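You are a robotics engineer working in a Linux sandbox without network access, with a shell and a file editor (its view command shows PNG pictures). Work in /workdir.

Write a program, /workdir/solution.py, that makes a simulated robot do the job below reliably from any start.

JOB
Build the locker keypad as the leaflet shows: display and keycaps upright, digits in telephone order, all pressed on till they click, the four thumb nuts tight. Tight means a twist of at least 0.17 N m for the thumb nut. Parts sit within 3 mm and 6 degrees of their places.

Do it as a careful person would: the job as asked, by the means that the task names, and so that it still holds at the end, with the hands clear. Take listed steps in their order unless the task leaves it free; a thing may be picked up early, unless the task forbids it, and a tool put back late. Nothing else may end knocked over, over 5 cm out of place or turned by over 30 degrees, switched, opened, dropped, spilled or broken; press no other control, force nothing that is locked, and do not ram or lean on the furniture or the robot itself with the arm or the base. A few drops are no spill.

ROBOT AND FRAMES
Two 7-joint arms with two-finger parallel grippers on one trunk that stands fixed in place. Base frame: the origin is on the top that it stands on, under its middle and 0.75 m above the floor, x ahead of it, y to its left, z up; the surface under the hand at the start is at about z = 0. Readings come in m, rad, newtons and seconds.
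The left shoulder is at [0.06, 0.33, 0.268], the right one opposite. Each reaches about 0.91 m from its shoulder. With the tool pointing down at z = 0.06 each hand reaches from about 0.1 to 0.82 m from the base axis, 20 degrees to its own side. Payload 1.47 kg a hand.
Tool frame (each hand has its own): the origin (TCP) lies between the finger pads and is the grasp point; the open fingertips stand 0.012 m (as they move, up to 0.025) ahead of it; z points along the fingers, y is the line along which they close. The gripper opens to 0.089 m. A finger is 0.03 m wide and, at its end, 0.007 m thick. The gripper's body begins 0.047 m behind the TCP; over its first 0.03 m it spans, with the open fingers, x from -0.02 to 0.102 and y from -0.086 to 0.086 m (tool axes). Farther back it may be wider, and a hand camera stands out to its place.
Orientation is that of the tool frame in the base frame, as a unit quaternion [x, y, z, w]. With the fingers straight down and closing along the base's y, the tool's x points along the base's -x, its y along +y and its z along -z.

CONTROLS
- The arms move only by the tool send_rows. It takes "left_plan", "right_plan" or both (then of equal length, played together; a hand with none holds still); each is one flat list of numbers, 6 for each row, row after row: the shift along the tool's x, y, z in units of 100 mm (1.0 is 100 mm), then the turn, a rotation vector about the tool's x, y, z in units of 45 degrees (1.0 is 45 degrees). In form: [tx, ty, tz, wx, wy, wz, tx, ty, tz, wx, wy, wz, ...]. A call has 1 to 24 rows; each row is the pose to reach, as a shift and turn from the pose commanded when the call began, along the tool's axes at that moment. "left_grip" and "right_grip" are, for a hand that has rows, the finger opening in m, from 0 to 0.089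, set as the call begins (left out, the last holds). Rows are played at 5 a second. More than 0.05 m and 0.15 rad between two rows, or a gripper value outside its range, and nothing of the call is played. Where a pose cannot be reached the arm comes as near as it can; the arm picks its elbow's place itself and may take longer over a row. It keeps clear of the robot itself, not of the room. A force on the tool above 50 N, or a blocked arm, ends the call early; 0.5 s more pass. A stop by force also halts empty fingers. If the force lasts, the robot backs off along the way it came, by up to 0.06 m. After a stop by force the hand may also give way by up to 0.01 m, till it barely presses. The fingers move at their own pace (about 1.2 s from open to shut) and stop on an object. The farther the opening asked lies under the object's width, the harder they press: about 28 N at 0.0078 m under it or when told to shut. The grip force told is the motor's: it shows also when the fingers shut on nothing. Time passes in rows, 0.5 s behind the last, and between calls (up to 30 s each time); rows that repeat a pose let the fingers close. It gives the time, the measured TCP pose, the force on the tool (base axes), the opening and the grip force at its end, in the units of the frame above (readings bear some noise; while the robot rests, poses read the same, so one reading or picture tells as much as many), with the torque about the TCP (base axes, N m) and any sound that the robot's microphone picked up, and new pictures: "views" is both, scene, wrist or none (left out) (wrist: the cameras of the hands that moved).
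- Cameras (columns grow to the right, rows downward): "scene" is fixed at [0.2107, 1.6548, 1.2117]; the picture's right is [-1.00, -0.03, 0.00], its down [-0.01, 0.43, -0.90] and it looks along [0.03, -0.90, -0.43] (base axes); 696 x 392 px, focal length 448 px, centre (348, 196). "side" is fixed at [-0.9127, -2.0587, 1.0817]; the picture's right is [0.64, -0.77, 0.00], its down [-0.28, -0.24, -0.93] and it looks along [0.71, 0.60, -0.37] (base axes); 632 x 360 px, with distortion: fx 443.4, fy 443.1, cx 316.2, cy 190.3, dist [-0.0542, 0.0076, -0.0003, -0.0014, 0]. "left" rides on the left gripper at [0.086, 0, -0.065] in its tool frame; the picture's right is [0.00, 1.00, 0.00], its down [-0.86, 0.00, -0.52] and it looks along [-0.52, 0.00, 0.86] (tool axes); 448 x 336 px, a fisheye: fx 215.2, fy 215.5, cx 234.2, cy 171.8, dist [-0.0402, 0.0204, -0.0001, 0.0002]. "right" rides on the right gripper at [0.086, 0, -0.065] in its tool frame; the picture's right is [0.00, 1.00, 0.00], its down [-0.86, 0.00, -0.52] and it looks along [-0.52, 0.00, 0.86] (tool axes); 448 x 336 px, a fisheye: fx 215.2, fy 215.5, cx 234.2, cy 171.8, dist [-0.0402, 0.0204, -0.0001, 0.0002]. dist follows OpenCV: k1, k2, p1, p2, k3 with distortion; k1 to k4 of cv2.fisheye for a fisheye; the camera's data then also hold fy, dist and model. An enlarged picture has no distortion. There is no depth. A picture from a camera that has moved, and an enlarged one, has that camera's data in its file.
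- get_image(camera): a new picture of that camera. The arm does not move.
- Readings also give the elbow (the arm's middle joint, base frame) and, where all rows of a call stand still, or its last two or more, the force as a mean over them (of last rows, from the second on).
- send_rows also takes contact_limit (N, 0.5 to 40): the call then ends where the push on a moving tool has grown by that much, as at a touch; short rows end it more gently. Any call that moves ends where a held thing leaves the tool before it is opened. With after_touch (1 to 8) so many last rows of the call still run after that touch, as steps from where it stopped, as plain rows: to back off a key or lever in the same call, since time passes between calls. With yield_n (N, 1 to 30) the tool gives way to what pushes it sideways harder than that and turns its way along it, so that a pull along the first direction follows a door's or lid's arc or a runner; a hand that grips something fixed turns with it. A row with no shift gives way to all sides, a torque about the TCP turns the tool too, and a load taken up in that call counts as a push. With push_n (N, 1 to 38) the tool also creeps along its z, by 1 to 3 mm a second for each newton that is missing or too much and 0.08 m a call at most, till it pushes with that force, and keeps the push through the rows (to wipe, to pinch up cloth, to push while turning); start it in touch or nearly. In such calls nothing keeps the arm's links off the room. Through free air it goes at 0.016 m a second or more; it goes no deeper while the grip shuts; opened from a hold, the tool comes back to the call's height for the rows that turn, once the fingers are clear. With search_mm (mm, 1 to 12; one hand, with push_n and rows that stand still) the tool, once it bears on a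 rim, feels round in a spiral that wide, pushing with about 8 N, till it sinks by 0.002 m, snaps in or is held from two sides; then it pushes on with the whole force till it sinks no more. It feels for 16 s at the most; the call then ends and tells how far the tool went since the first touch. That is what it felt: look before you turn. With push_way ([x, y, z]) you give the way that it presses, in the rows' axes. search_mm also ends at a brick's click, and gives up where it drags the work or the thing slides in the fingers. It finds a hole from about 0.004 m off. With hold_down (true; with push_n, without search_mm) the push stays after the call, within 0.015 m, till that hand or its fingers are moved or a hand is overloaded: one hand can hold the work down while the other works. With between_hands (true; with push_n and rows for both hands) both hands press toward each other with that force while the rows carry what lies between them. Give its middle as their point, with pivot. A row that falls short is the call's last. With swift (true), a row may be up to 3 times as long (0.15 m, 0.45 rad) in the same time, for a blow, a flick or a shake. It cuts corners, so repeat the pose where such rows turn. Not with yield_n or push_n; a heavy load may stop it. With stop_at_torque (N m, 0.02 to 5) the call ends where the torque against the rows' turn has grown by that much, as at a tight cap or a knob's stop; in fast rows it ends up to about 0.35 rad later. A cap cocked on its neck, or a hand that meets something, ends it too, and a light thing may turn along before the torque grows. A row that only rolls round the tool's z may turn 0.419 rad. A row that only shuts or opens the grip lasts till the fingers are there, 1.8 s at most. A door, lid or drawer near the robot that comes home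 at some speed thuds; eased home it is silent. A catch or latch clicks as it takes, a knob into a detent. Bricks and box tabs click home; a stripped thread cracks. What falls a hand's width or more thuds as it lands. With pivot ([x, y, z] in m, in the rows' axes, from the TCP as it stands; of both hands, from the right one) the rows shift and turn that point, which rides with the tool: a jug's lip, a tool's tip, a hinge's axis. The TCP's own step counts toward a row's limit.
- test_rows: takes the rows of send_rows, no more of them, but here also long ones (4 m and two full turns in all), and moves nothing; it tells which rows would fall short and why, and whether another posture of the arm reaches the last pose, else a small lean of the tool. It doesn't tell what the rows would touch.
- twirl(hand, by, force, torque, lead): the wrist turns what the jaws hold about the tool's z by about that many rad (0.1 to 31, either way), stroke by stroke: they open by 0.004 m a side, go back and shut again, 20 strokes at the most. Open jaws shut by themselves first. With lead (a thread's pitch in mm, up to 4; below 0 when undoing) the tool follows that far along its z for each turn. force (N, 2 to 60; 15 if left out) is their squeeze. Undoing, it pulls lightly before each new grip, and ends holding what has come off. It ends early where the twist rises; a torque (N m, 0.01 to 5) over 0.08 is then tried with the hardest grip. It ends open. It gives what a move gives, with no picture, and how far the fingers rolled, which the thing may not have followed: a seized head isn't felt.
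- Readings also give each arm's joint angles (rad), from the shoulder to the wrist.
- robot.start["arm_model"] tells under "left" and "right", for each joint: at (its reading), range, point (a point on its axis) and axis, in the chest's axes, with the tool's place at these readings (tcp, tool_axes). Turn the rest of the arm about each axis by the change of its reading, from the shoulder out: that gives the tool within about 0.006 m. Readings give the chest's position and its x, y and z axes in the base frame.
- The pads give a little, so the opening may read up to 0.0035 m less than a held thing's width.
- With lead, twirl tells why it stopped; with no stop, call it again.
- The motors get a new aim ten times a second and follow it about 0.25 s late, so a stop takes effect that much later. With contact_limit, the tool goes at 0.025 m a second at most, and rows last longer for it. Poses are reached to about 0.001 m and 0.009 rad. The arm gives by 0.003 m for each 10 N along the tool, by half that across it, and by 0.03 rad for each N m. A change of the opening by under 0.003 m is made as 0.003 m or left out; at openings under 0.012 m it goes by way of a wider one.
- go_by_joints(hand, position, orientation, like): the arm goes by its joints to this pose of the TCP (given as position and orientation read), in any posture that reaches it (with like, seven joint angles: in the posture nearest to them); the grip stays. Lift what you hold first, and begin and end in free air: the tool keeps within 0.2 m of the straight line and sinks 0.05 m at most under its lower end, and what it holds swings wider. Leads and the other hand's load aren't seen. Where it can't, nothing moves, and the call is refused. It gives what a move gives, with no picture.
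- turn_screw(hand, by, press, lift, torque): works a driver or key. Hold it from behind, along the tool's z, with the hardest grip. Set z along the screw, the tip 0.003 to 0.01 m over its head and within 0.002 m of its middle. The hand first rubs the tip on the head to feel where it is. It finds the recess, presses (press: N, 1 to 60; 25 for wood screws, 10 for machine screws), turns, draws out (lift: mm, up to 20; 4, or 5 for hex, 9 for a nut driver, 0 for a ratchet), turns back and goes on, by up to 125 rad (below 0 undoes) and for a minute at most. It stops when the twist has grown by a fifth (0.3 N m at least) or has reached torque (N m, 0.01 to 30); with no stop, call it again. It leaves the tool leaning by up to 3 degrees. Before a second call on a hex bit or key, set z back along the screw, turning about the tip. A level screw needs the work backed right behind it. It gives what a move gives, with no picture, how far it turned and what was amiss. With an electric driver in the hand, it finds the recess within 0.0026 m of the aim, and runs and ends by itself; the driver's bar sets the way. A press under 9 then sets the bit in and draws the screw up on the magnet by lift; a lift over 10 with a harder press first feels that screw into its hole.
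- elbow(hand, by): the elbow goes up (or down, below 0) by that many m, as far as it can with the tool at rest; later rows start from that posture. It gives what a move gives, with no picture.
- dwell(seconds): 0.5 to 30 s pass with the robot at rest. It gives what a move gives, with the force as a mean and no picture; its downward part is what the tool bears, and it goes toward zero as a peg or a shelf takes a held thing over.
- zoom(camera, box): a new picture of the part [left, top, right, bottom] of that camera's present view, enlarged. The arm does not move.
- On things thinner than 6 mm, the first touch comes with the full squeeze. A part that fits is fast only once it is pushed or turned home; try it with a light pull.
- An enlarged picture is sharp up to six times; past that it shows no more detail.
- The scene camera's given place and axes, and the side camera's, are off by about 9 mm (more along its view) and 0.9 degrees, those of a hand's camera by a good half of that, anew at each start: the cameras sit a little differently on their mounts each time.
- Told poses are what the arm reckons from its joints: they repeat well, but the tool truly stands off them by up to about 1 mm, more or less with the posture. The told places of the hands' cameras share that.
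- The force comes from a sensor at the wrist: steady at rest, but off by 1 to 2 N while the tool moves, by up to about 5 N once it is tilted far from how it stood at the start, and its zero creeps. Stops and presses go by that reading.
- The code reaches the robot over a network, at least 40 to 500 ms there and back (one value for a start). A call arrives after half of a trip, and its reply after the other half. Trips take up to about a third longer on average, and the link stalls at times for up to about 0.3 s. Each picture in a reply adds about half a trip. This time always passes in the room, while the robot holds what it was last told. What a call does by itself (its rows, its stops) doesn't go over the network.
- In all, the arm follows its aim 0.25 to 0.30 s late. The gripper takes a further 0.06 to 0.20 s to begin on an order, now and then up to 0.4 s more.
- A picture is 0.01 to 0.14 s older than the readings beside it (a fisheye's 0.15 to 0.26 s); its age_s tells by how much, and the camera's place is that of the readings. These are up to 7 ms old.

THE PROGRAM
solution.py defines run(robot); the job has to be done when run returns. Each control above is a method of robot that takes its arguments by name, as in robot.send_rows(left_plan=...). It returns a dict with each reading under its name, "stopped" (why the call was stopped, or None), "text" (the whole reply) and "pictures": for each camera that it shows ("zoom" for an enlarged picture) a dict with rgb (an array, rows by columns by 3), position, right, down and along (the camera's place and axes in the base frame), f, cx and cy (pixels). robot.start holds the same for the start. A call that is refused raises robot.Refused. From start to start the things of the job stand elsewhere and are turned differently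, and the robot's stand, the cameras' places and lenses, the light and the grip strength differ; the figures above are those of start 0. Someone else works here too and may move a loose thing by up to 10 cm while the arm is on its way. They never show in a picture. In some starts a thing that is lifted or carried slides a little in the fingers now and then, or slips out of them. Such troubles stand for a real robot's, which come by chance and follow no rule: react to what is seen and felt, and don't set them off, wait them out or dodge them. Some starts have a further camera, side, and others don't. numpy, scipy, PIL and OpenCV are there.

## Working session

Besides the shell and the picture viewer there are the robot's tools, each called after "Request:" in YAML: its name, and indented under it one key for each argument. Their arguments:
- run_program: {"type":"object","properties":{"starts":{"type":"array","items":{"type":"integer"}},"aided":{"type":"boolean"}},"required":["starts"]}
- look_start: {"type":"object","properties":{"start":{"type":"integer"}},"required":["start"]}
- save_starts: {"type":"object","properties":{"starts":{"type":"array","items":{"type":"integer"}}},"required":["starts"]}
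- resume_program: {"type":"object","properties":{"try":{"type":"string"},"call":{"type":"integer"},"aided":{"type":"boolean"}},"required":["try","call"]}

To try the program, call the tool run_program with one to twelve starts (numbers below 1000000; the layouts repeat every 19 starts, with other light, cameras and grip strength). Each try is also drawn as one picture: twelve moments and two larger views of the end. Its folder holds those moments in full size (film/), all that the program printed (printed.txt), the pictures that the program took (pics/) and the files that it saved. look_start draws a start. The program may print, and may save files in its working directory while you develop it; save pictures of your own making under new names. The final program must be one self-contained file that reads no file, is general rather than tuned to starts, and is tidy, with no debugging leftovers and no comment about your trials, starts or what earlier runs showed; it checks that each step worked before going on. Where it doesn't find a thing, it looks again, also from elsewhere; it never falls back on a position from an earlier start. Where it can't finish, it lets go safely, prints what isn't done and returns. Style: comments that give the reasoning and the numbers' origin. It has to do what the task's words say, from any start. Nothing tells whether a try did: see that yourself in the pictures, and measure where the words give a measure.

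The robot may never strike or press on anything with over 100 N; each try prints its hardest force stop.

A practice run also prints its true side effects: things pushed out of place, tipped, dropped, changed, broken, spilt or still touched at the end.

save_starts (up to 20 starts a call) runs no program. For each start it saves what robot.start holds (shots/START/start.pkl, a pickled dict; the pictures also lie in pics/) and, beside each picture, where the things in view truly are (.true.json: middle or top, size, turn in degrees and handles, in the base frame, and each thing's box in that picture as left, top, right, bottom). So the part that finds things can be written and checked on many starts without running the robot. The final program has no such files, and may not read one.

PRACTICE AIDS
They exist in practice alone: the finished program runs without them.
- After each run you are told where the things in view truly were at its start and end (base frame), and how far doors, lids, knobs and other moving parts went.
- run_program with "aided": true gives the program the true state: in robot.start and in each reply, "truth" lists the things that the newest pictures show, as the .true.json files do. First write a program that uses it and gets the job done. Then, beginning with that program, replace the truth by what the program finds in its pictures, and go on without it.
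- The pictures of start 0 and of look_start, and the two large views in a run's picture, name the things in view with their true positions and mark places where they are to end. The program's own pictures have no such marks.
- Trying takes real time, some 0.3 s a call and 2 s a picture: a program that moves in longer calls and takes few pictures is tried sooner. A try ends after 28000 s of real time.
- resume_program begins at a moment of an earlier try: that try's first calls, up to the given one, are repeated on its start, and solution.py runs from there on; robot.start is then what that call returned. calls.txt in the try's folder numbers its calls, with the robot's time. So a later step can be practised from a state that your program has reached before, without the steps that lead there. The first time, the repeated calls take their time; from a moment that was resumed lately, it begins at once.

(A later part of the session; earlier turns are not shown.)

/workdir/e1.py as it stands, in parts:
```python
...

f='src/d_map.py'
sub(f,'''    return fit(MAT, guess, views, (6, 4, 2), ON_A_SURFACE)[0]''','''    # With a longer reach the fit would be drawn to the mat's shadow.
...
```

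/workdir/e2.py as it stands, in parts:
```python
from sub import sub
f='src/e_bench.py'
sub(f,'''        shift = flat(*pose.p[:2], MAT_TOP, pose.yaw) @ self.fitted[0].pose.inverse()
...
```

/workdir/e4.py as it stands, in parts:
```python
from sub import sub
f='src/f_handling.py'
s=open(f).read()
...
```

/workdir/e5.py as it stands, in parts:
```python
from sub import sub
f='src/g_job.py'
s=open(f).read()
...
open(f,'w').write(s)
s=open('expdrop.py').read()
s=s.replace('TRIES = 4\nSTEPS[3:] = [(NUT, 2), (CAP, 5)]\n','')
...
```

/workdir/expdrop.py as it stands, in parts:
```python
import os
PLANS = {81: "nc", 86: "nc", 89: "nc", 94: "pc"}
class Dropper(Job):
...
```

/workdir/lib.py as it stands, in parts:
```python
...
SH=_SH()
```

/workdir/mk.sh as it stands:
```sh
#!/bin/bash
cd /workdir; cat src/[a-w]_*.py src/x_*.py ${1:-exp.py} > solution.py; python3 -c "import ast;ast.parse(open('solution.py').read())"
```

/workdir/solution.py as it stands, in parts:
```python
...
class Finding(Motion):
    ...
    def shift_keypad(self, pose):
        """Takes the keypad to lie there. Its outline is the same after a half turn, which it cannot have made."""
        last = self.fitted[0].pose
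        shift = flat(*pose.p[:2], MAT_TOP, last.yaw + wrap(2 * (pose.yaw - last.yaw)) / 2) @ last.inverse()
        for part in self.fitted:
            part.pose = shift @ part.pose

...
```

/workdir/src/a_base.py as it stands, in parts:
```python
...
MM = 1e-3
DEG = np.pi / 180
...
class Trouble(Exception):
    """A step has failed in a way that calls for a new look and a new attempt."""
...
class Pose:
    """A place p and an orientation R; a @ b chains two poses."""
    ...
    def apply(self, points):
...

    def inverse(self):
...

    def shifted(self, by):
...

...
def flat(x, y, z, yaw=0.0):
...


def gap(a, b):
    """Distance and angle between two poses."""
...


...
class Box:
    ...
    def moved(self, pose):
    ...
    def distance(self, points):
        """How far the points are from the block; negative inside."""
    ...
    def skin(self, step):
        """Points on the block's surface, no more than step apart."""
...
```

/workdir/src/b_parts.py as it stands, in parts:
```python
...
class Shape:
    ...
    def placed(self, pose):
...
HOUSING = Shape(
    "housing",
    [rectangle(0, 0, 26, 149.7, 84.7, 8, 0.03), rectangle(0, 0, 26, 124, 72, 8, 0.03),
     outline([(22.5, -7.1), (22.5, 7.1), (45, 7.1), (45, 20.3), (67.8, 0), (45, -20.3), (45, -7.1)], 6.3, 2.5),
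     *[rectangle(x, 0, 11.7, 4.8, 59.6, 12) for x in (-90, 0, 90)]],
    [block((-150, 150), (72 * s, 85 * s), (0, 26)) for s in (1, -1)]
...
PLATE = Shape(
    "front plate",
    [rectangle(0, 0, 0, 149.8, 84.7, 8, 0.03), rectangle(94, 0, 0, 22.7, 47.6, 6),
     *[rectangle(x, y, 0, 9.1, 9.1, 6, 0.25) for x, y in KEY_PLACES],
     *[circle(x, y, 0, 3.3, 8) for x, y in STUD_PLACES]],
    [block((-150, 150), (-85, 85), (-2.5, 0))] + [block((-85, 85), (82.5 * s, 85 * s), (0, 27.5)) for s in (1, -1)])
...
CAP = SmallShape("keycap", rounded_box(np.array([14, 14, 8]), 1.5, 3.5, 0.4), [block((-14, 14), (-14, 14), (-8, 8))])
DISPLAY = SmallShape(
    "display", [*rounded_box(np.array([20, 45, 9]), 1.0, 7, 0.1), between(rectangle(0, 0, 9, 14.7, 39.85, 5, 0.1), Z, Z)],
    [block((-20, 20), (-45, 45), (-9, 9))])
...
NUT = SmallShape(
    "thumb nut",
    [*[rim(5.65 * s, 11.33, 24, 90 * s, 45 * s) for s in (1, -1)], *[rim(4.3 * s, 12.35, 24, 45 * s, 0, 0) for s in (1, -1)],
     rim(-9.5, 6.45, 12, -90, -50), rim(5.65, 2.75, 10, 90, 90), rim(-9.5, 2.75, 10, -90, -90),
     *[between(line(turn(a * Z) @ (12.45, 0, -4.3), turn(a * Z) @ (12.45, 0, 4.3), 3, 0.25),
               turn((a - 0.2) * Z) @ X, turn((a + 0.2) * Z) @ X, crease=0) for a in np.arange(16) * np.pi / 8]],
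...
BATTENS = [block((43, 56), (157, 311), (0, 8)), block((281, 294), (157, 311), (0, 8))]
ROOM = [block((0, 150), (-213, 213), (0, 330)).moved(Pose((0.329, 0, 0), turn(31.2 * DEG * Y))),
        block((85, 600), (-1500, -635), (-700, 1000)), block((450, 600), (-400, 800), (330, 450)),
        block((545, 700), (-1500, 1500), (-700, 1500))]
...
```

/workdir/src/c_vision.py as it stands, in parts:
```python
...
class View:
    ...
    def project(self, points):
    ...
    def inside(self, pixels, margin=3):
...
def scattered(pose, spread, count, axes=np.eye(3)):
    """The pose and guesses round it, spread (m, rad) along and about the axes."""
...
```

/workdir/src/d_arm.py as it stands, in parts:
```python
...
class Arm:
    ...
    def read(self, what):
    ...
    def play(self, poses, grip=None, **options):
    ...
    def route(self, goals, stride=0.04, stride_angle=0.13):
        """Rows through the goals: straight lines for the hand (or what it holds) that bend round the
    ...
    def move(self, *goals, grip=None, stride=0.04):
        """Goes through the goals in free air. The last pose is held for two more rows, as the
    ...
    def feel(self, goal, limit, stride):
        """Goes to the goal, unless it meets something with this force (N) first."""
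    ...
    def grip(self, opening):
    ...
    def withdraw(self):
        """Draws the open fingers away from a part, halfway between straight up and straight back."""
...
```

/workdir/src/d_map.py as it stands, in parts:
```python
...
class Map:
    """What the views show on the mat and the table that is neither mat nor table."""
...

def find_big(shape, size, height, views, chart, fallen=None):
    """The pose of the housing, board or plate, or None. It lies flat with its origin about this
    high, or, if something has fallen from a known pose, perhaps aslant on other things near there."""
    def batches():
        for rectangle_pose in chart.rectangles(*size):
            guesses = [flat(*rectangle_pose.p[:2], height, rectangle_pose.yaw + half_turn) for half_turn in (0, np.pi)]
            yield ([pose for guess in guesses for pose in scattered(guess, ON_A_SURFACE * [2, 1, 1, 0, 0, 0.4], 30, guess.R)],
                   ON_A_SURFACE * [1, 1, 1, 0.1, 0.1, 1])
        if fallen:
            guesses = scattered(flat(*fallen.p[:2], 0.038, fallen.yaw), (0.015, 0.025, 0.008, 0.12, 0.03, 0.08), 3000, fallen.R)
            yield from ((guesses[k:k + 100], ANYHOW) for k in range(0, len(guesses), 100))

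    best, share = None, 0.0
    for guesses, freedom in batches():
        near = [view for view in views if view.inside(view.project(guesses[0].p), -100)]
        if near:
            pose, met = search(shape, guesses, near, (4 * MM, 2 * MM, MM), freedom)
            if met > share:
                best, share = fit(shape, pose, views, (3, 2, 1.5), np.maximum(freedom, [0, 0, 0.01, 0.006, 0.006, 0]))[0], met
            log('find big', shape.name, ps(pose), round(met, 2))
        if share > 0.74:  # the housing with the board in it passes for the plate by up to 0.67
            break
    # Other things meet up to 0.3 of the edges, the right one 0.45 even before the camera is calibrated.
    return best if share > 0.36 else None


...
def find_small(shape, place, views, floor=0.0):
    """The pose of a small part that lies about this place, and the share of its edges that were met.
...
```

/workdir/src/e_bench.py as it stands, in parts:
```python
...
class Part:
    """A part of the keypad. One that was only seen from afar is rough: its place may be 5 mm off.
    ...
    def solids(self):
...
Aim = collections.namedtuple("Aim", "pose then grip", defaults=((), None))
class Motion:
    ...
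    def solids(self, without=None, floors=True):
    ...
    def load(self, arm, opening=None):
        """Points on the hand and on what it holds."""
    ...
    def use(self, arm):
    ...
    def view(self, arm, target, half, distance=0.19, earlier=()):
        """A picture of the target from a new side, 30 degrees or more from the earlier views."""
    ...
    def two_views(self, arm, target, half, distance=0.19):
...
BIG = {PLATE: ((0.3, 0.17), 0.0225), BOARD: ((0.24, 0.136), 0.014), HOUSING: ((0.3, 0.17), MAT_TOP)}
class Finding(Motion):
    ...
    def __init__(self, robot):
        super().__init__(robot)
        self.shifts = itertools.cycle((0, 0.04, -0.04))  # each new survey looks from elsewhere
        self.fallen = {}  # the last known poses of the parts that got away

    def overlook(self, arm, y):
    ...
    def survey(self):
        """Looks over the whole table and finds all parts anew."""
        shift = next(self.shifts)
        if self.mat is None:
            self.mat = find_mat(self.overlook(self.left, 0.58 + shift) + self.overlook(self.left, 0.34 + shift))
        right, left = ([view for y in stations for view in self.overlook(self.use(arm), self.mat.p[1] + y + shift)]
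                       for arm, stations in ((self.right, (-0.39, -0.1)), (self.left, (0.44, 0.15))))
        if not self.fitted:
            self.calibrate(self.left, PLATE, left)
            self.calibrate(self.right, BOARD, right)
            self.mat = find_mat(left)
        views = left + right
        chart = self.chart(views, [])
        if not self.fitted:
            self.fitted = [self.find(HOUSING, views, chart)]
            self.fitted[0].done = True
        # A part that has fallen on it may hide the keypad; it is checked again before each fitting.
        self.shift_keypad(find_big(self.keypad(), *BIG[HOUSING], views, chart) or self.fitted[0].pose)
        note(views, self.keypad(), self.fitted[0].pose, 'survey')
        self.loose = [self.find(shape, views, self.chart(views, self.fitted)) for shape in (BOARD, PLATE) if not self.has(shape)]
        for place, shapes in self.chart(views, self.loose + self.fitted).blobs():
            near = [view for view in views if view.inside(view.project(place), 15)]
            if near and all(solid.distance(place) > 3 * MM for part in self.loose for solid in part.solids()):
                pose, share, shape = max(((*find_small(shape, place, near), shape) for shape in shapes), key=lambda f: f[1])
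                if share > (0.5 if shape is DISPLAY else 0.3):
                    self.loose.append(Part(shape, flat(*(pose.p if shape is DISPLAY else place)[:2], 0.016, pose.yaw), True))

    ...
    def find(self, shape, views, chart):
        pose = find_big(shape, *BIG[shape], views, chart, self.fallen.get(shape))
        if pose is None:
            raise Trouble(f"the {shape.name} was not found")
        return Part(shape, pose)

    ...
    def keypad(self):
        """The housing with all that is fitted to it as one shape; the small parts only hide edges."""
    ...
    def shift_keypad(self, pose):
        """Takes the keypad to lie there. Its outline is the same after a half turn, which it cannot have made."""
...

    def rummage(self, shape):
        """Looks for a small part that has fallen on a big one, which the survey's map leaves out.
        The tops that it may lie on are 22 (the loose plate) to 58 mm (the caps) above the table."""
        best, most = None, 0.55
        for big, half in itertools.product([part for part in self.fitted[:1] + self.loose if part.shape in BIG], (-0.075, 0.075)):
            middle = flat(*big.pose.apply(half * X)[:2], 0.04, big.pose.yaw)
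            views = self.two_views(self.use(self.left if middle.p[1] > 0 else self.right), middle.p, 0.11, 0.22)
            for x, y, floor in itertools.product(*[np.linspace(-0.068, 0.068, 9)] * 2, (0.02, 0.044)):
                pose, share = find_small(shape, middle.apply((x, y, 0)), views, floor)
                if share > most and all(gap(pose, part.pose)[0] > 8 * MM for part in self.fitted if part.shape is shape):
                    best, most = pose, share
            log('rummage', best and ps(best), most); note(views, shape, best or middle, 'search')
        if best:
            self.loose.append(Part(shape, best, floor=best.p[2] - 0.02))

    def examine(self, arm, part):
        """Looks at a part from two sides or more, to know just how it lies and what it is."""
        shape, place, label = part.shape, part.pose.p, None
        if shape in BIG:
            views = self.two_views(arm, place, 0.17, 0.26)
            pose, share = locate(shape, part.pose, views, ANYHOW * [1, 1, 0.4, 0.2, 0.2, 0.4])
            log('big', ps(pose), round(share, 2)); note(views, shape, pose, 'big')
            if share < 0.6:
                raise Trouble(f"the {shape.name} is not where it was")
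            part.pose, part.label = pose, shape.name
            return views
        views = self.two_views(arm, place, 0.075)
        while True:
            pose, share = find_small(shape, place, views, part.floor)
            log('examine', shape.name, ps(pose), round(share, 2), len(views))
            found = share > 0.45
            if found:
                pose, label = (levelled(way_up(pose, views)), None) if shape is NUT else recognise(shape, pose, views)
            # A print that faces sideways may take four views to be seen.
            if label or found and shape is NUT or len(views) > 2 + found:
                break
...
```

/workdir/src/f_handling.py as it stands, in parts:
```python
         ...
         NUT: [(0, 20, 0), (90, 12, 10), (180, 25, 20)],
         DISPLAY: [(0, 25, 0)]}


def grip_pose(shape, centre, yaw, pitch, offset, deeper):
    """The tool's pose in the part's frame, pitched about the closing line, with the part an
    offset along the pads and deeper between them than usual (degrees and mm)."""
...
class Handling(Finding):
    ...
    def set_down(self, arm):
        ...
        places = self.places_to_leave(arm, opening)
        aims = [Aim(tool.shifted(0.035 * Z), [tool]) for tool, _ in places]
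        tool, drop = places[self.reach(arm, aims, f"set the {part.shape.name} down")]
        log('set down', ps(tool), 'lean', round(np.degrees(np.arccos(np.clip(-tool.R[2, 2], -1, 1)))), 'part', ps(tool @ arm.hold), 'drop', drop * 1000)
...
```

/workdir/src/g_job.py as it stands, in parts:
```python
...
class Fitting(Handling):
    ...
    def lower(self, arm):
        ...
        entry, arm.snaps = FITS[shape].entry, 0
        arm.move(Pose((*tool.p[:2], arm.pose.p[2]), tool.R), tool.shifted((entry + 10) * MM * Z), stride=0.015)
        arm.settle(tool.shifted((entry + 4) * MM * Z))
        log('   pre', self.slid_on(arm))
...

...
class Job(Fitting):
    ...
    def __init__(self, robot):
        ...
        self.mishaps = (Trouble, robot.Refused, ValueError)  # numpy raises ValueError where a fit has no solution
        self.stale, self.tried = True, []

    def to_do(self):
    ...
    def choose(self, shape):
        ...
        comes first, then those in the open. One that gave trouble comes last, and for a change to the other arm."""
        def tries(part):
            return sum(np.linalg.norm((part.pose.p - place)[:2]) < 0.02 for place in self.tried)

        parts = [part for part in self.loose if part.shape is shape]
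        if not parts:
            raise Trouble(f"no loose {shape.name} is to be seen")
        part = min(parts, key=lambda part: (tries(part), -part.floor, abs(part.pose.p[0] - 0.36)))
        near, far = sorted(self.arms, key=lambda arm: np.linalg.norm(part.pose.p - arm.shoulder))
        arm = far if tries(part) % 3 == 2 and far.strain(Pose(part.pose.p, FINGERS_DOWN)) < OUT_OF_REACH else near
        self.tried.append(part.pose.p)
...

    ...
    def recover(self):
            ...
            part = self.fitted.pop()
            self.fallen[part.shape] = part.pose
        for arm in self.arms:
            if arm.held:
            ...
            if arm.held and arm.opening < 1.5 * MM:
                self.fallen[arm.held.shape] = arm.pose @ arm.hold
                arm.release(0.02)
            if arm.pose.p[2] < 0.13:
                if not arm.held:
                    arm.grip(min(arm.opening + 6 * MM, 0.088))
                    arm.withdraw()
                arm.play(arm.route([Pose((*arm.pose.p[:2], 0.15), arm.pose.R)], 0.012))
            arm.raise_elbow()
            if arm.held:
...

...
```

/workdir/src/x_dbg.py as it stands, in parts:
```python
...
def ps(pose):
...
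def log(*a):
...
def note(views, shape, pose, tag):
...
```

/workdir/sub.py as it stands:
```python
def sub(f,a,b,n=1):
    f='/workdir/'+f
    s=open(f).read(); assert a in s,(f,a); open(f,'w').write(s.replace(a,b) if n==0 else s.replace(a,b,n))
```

```bash
cd /workdir && python3 - <<'E'
from sub import sub
sub('src/g_job.py','''        arm.move(Pose((*tool.p[:2], arm.pose.p[2]), tool.R), tool.shifted((entry + 10) * MM * Z), stride=0.015)
        arm.settle''','''        arm.move(Pose((*tool.p[:2], arm.pose.p[2]), tool.R), stride=0.015)
        if arm.feel(tool.shifted((entry + 6) * MM * Z), 6, 5 * MM)["stopped"]:
            raise Trouble(f"something is in the way of the {shape.name}")
        arm.settle''')
sub('src/g_job.py','''            self.fallen[part.shape] = part.pose
''','''            self.last_seen[part.shape] = part.pose
''')
sub('src/g_job.py','self.fallen[arm.held.shape] = arm.pose @ arm.hold','self.last_seen[arm.held.shape] = arm.pose @ arm.hold')
sub('src/g_job.py','''                arm.play(arm.route([Pose((*arm.pose.p[:2], 0.15), arm.pose.R)], 0.012))
''','''                height = HIGH if arm.held and arm.held.shape in BIG else 0.15
                arm.play(arm.route([Pose((*arm.pose.p[:2], height), arm.pose.R)], 0.012))
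''')
sub('src/g_job.py','''            if arm.pose.p[2] < 0.13:
                if not arm.held:
                    arm.grip(min(arm.opening + 6 * MM, 0.088))
                    arm.withdraw()
                height = HIGH if arm.held and arm.held.shape in BIG else 0.15
                arm.play(''','''            if arm.pose.p[2] < 0.13 and not arm.held:
                arm.grip(min(arm.opening + 6 * MM, 0.088))
                arm.withdraw()
            height = HIGH if arm.held and arm.held.shape in BIG else 0.15
            if arm.pose.p[2] < height:
                arm.play(''')
sub('src/e_bench.py','''        self.fallen = {}  # the last known poses of the parts that got away
''','''        self.last_seen = {}  # by shape: where to look for a big part that is not found lying flat
''')
sub('src/e_bench.py','self.fallen.get(shape)','self.last_seen.get(shape)')
sub('src/d_map.py','''def find_big(shape, size, height, views, chart, fallen=None):
    """The pose of the housing, board or plate, or None. It lies flat with its origin about this
    high, or, if something has fallen from a known pose, perhaps aslant on other things near there."""''','''def find_big(shape, size, height, views, chart, last_seen=None):
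    """The pose of the housing, board or plate, or None. It lies flat with its origin about this
    high, or, after a mishap, perhaps aslant on other things near where it was last seen."""''')
sub('src/d_map.py','''        if fallen:
            guesses = scattered(flat(*fallen.p[:2], 0.038, fallen.yaw), (0.015, 0.025, 0.008, 0.12, 0.03, 0.08), 3000, fallen.R)
''','''        if last_seen:
            middle = flat(*last_seen.p[:2], min(last_seen.p[2], 0.038), last_seen.yaw)
            guesses = scattered(middle, (0.015, 0.025, 0.008, 0.12, 0.03, 0.08), 3000, middle.R)
''')
sub('src/e_bench.py','''            part.pose, part.label = pose, shape.name
''','''            part.pose, part.label, self.last_seen[shape] = pose, shape.name, pose
''')
sub('src/f_handling.py','''        aims = [Aim(tool.shifted(0.035 * Z), [tool]) for tool, _ in places]
''','''        aims = [Aim(tool.shifted((HIGH - tool.p[2] if part.shape in BIG else 0.035) * Z), [tool]) for tool, _ in places]
''')
sub('src/f_handling.py','''         DISPLAY: [(0, 25, 0)]}
''','''         DISPLAY: [(0, 25, 0)]}

# The hand's height for taking a big part back: one that has slid may dangle by its edge.
HIGH = 0.2
''')
a=open('src/e_bench.py').read()
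i=a.index('    def rummage'); j=a.index('    def examine')
a=a[:i]+'''    def rummage(self, shape):
        """Looks, patch by patch, for a small part that has fallen on a big one, which the survey's map
        leaves out. The tops that it may lie on are 22 (the loose plate) to 58 mm (the caps) above the table."""
        parts = self.fitted + [part for part in self.loose if part.shape in BIG]
        tops = np.vstack([solid.skin(4 * MM) for part in parts for solid in part.solids()])
        best, most = None, 0.5
        for big in [part for part in self.fitted[:1] + self.loose if part.shape in BIG]:
            for patch in itertools.product((-0.1, 0, 0.1), (-0.04, 0.04)):
                middle = flat(*big.pose.apply((*patch, 0))[:2], 0.045, big.pose.yaw)
                views = self.two_views(self.use(self.left if big.pose.p[1] > 0 else self.right), middle.p, 0.075)
                for x, y, floor in itertools.product(np.linspace(-0.04, 0.04, 6), np.linspace(-0.032, 0.032, 5), (0.02, 0.044)):
                    pose, share = find_small(shape, middle.apply((x, y, 0)), views, floor)
                    share -= 0.15 * self.tries(pose)
                    # It has to rest on something, and not in it as a fitted part does round its stem.
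                    if (share > most and abs(min(solid.distance(tops).min() for solid in shape.placed(pose))) < 3.5 * MM
                            and all(view.inside(view.project(pose.p), 30) for view in views)):
                        best, most = pose, share
                log('rummage', best and ps(best), most); note(views, shape, best or middle, 'search')
        if best:
            self.loose.append(Part(shape, best, floor=best.p[2] - 0.02))

    def tries(self, pose):
        """How often a part has been gone for at this place."""
        return sum(np.linalg.norm((pose.p - place)[:2]) < 0.02 for place in self.tried)

'''+a[j:]
open('src/e_bench.py','w').write(a)
sub('src/e_bench.py','''        self.last_seen = {}''','''        self.tried = []  # the places where parts have been gone for
        self.last_seen = {}''')
sub('src/g_job.py','''        self.stale, self.tried = True, []
''','''        self.stale = True  # whether the table has to be looked over
''')
sub('src/g_job.py','''        def tries(part):
            return sum(np.linalg.norm((part.pose.p - place)[:2]) < 0.02 for place in self.tried)

''','')
sub('src/g_job.py','(tries(part), -part.floor','(self.tries(part.pose), -part.floor')
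sub('src/g_job.py','far if tries(part) % 3','far if self.tries(part.pose) % 3')
E
cat > t49.py <<'E'
from lib import *
# plausibility of the earlier false and true candidates
import re
for f in sorted(glob.glob('v/rum_*.pkl')):
    shape=CAP if '94' in f else DISPLAY if '037' in f else NUT
    run=f[6:17]; print(f)
    for a,b,H,res in pickle.load(open(f,'rb'))[:1]:
        H=Pose(*H); views=[load(a),load(b)]
        cks=sorted(glob.glob(f'runs/{run}/ck*.pkl'),key=lambda f:int(re.findall(r'ck(\d+)',f)[0]))
        d=pickle.load(open(cks[{CAP:10,NUT:2,DISPLAY:0}[shape] if shape is not CAP else 9],'rb'))
        H0=Pose(d['fitted'][0]['p'],d['fitted'][0]['R']); sh=flat(*H.p[:2],.012,H.yaw)@H0.inverse()
        tops=np.vstack([s.skin(4*MM) for e in d['fitted'] for s in SH[e['shape']].placed(sh@Pose(e['p'],e['R']))])
        res.sort(key=lambda r:-r[0]); seen=[]
        for s,p,R in res:
            if s<0.5 or len(seen)>=5: break
            if any(np.linalg.norm(p-q)<0.012 for q in seen): continue
            seen.append(p); pose=Pose(p,R)
            print('  ',len(d['fitted']),len(tops),round(s,2),(H.inverse().apply(p)*1000).round(),'tilt',round(pose.tilt/DEG),'contact',round(1000*min(solid.distance(tops).min() for solid in shape.placed(pose)),1),[bool(v.inside(v.project(p),30)) for v in views])
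    if shape is CAP:
        for e in d['fitted'][2:]: print(e['shape'],round(1000*min(solid.distance(tops).min() for solid in SH[e['shape']].placed(sh@Pose(e['p'],e['R']))),1))
E
python3 t49.py
```

```text
v/rum_037_start63.pkl
   2 19116 0.58 [-58.  69.  61.] tilt 25 contact 10.5 [False, True]
   2 19116 0.57 [-43.  69.  61.] tilt 25 contact 8.6 [False, True]
   2 19116 0.56 [-25.  69.  59.] tilt 15 contact 9.8 [False, True]
   2 19116 0.55 [-84.  69.  59.] tilt 17 contact 7.3 [False, True]
   2 19116 0.53 [-10.  69.  62.] tilt 25 contact 11.7 [False, False]
v/rum_037_start74.pkl
   2 19116 0.58 [-1. 67. 34.] tilt 54 contact -8.4 [True, True]
   2 19116 0.56 [-107.   67.   34.] tilt 53 contact -8.8 [True, True]
   2 19116 0.56 [-23.  67.  34.] tilt 53 contact -8.4 [True, True]
   2 19116 0.52 [-66.  67.  34.] tilt 54 contact -8.5 [True, True]
v/rum_038_start81n.pkl
   4 28004 0.74 [-153.  -76.   14.] tilt 83 contact -2.8 [False, False]
   4 28004 0.61 [-146.  -68.   52.] tilt 96 contact -0.2 [False, True]
   4 28004 0.59 [-144.  -51.   33.] tilt 96 contact -3.7 [False, True]
   4 28004 0.56 [-152.  -52.    1.] tilt 84 contact -3.4 [False, True]
v/rum_038_start86.pkl
   4 28004 0.62 [-155.   77.   28.] tilt 99 contact -0.3 [False, False]
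   4 28004 0.61 [-133.   79.   57.] tilt 92 contact 6.4 [False, True]
   4 28004 0.56 [-126.   79.   32.] tilt 92 contact -4.4 [False, True]
   4 28004 0.56 [-68.  74.   5.] tilt 88 contact -4.2 [False, True]
   4 28004 0.54 [-49.  78.  30.] tilt 92 contact -4.8 [False, True]
v/rum_038_start89.pkl
   4 28004 0.61 [-124.   82.   62.] tilt 95 contact 13.1 [False, True]
   4 28004 0.61 [-136.   79.   31.] tilt 95 contact -3.7 [False, True]
   4 28004 0.58 [-2. 74.  5.] tilt 83 contact -4.6 [False, True]
   4 28004 0.57 [-134.   55.   54.] tilt 68 contact 3.6 [False, True]
   4 28004 0.56 [-58.  80.  67.] tilt 96 contact -1.8 [False, True]
v/rum_038_start94.pkl
   11 30336 0.71 [ -5. -44.  38.] tilt 5 contact -7.9 [True, True]
   11 30336 0.64 [-49.  -0.  37.] tilt 2 contact -6.9 [True, True]
   11 30336 0.63 [-136.  -69.   35.] tilt 54 contact -8.0 [False, True]
   11 30336 0.59 [-144.  -40.   32.] tilt 87 contact -7.4 [False, True]
   11 30336 0.58 [-144.  -53.   46.] tilt 87 contact -7.8 [False, True]
display -7.0
front plate -1.2
thumb nut -4.8
thumb nut -4.8
thumb nut -4.8
thumb nut -4.8
keycap -7.4
keycap -7.4
keycap -7.4
```

```bash
cd /workdir && python3 - <<'E'
from sub import sub
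sub('src/e_bench.py','''            found = share > 0.45
''','''            found = share > 0.45 and all(gap(pose, other.pose)[0] > 8 * MM for other in self.fitted if other.shape is shape)
''')
E
cat > t50.py <<'E'
from lib import *
r='runs/038_start84/'
d=pickle.load(open(r+'ck121.pkl','rb'))
for lo in (31,41):
    views=[load(glob.glob(r+'v%03d*'%k)[0]) for k in range(lo,lo+8)]
    mat=Pose(*d['mat'])
    _,p,R=pickle.load(open(r+'p%03d.pkl'%lo,'rb'))
    chart=Map(views,mat,[s.moved(mat) for s in ROOM+BATTENS]+HOUSING.placed(Pose(p,R)))
    t=time.time()
    print(ps(find_big(PLATE,*BIG[PLATE],views,chart,flat(.3692,.4144,.0224,0))),time.time()-t)
E
python3 t50.py | cut -c1-100 | awk 'NR<14 || /^\(/'
```

```text
 find big front plate (322.44 408.74 20.64 | yaw -177.91 lean -0.00 0.00) 0.51
 find big front plate (418.57 412.21 21.93 | yaw 2.02 lean -0.00 -0.00) 0.43
 find big front plate (159.78 422.71 22.92 | yaw -89.24 lean -0.00 0.00) 0.09
 find big front plate (374.42 410.98 20.39 | yaw 2.02 lean -0.87 -1.65) 0.8
(374.34 410.85 20.33 | yaw 2.03 lean -0.16 -1.93) 1.9035594463348389
 find big front plate (322.40 409.28 19.74 | yaw -178.02 lean -0.00 0.00) 0.51
 find big front plate (418.71 412.73 21.00 | yaw 1.83 lean -0.00 -0.00) 0.46
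 find big front plate (234.65 405.69 18.34 | yaw -177.67 lean -0.00 -0.00) 0.24
 find big front plate (374.36 410.97 20.16 | yaw 2.07 lean -0.11 -1.91) 0.76
(374.35 410.71 20.16 | yaw 2.06 lean -0.05 -1.90) 2.030613899230957
```

```bash
cd /workdir && python3 - <<'E'
from sub import sub
sub('src/e_bench.py','''        self.shift_keypad(find_big(self.keypad(), *BIG[HOUSING], views, chart) or self.fitted[0].pose)
''','''        last = self.fitted[0].pose
        self.shift_keypad(find_big(self.keypad(), *BIG[HOUSING], views, chart, last if len(self.fitted) > 1 else None) or last)
''')
sub('expdrop.py','PLANS = {81: "nc", 86: "nc", 89: "nc", 94: "pc"}','PLANS = {96: "nc", 99: "dn", 102: "nc"}')
E
sed -n '/def recover/,/def build/p' src/g_job.py; ./mk.sh expdrop.py && python3 undef.py; python3 -c "import ast;ast.parse(open('solution.py').read())"
```

```text
    def recover(self):
        """Brings the hands clear and empty, wherever a mishap has left them."""
        if self.fitted and self.fitted[-1].shape in BIG and not self.fitted[-1].done:
            part = self.fitted.pop()
            self.last_seen[part.shape] = part.pose
        for arm in self.arms:
            if arm.held:
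                arm.grip(0)
            if arm.held and arm.opening < 1.5 * MM:
                self.last_seen[arm.held.shape] = arm.pose @ arm.hold
                arm.release(0.02)
            if arm.pose.p[2] < 0.13 and not arm.held:
                arm.grip(min(arm.opening + 6 * MM, 0.088))
                arm.withdraw()
            height = HIGH if arm.held and arm.held.shape in BIG else 0.15
            if arm.pose.p[2] < height:
                arm.play(arm.route([Pose((*arm.pose.p[:2], height), arm.pose.R)], 0.012))
            arm.raise_elbow()
            if arm.held:
                self.set_down(arm)

    def build(self):
unused ['UNDERLINE', 'load', 'restore', 'run', 'save']
no such set()
unused methods {'restore', 'merit', '__getattr__', 'batches', 'run', 'P', '__matmul__', 'save', 'to_go', 'g', 'Q'}
```

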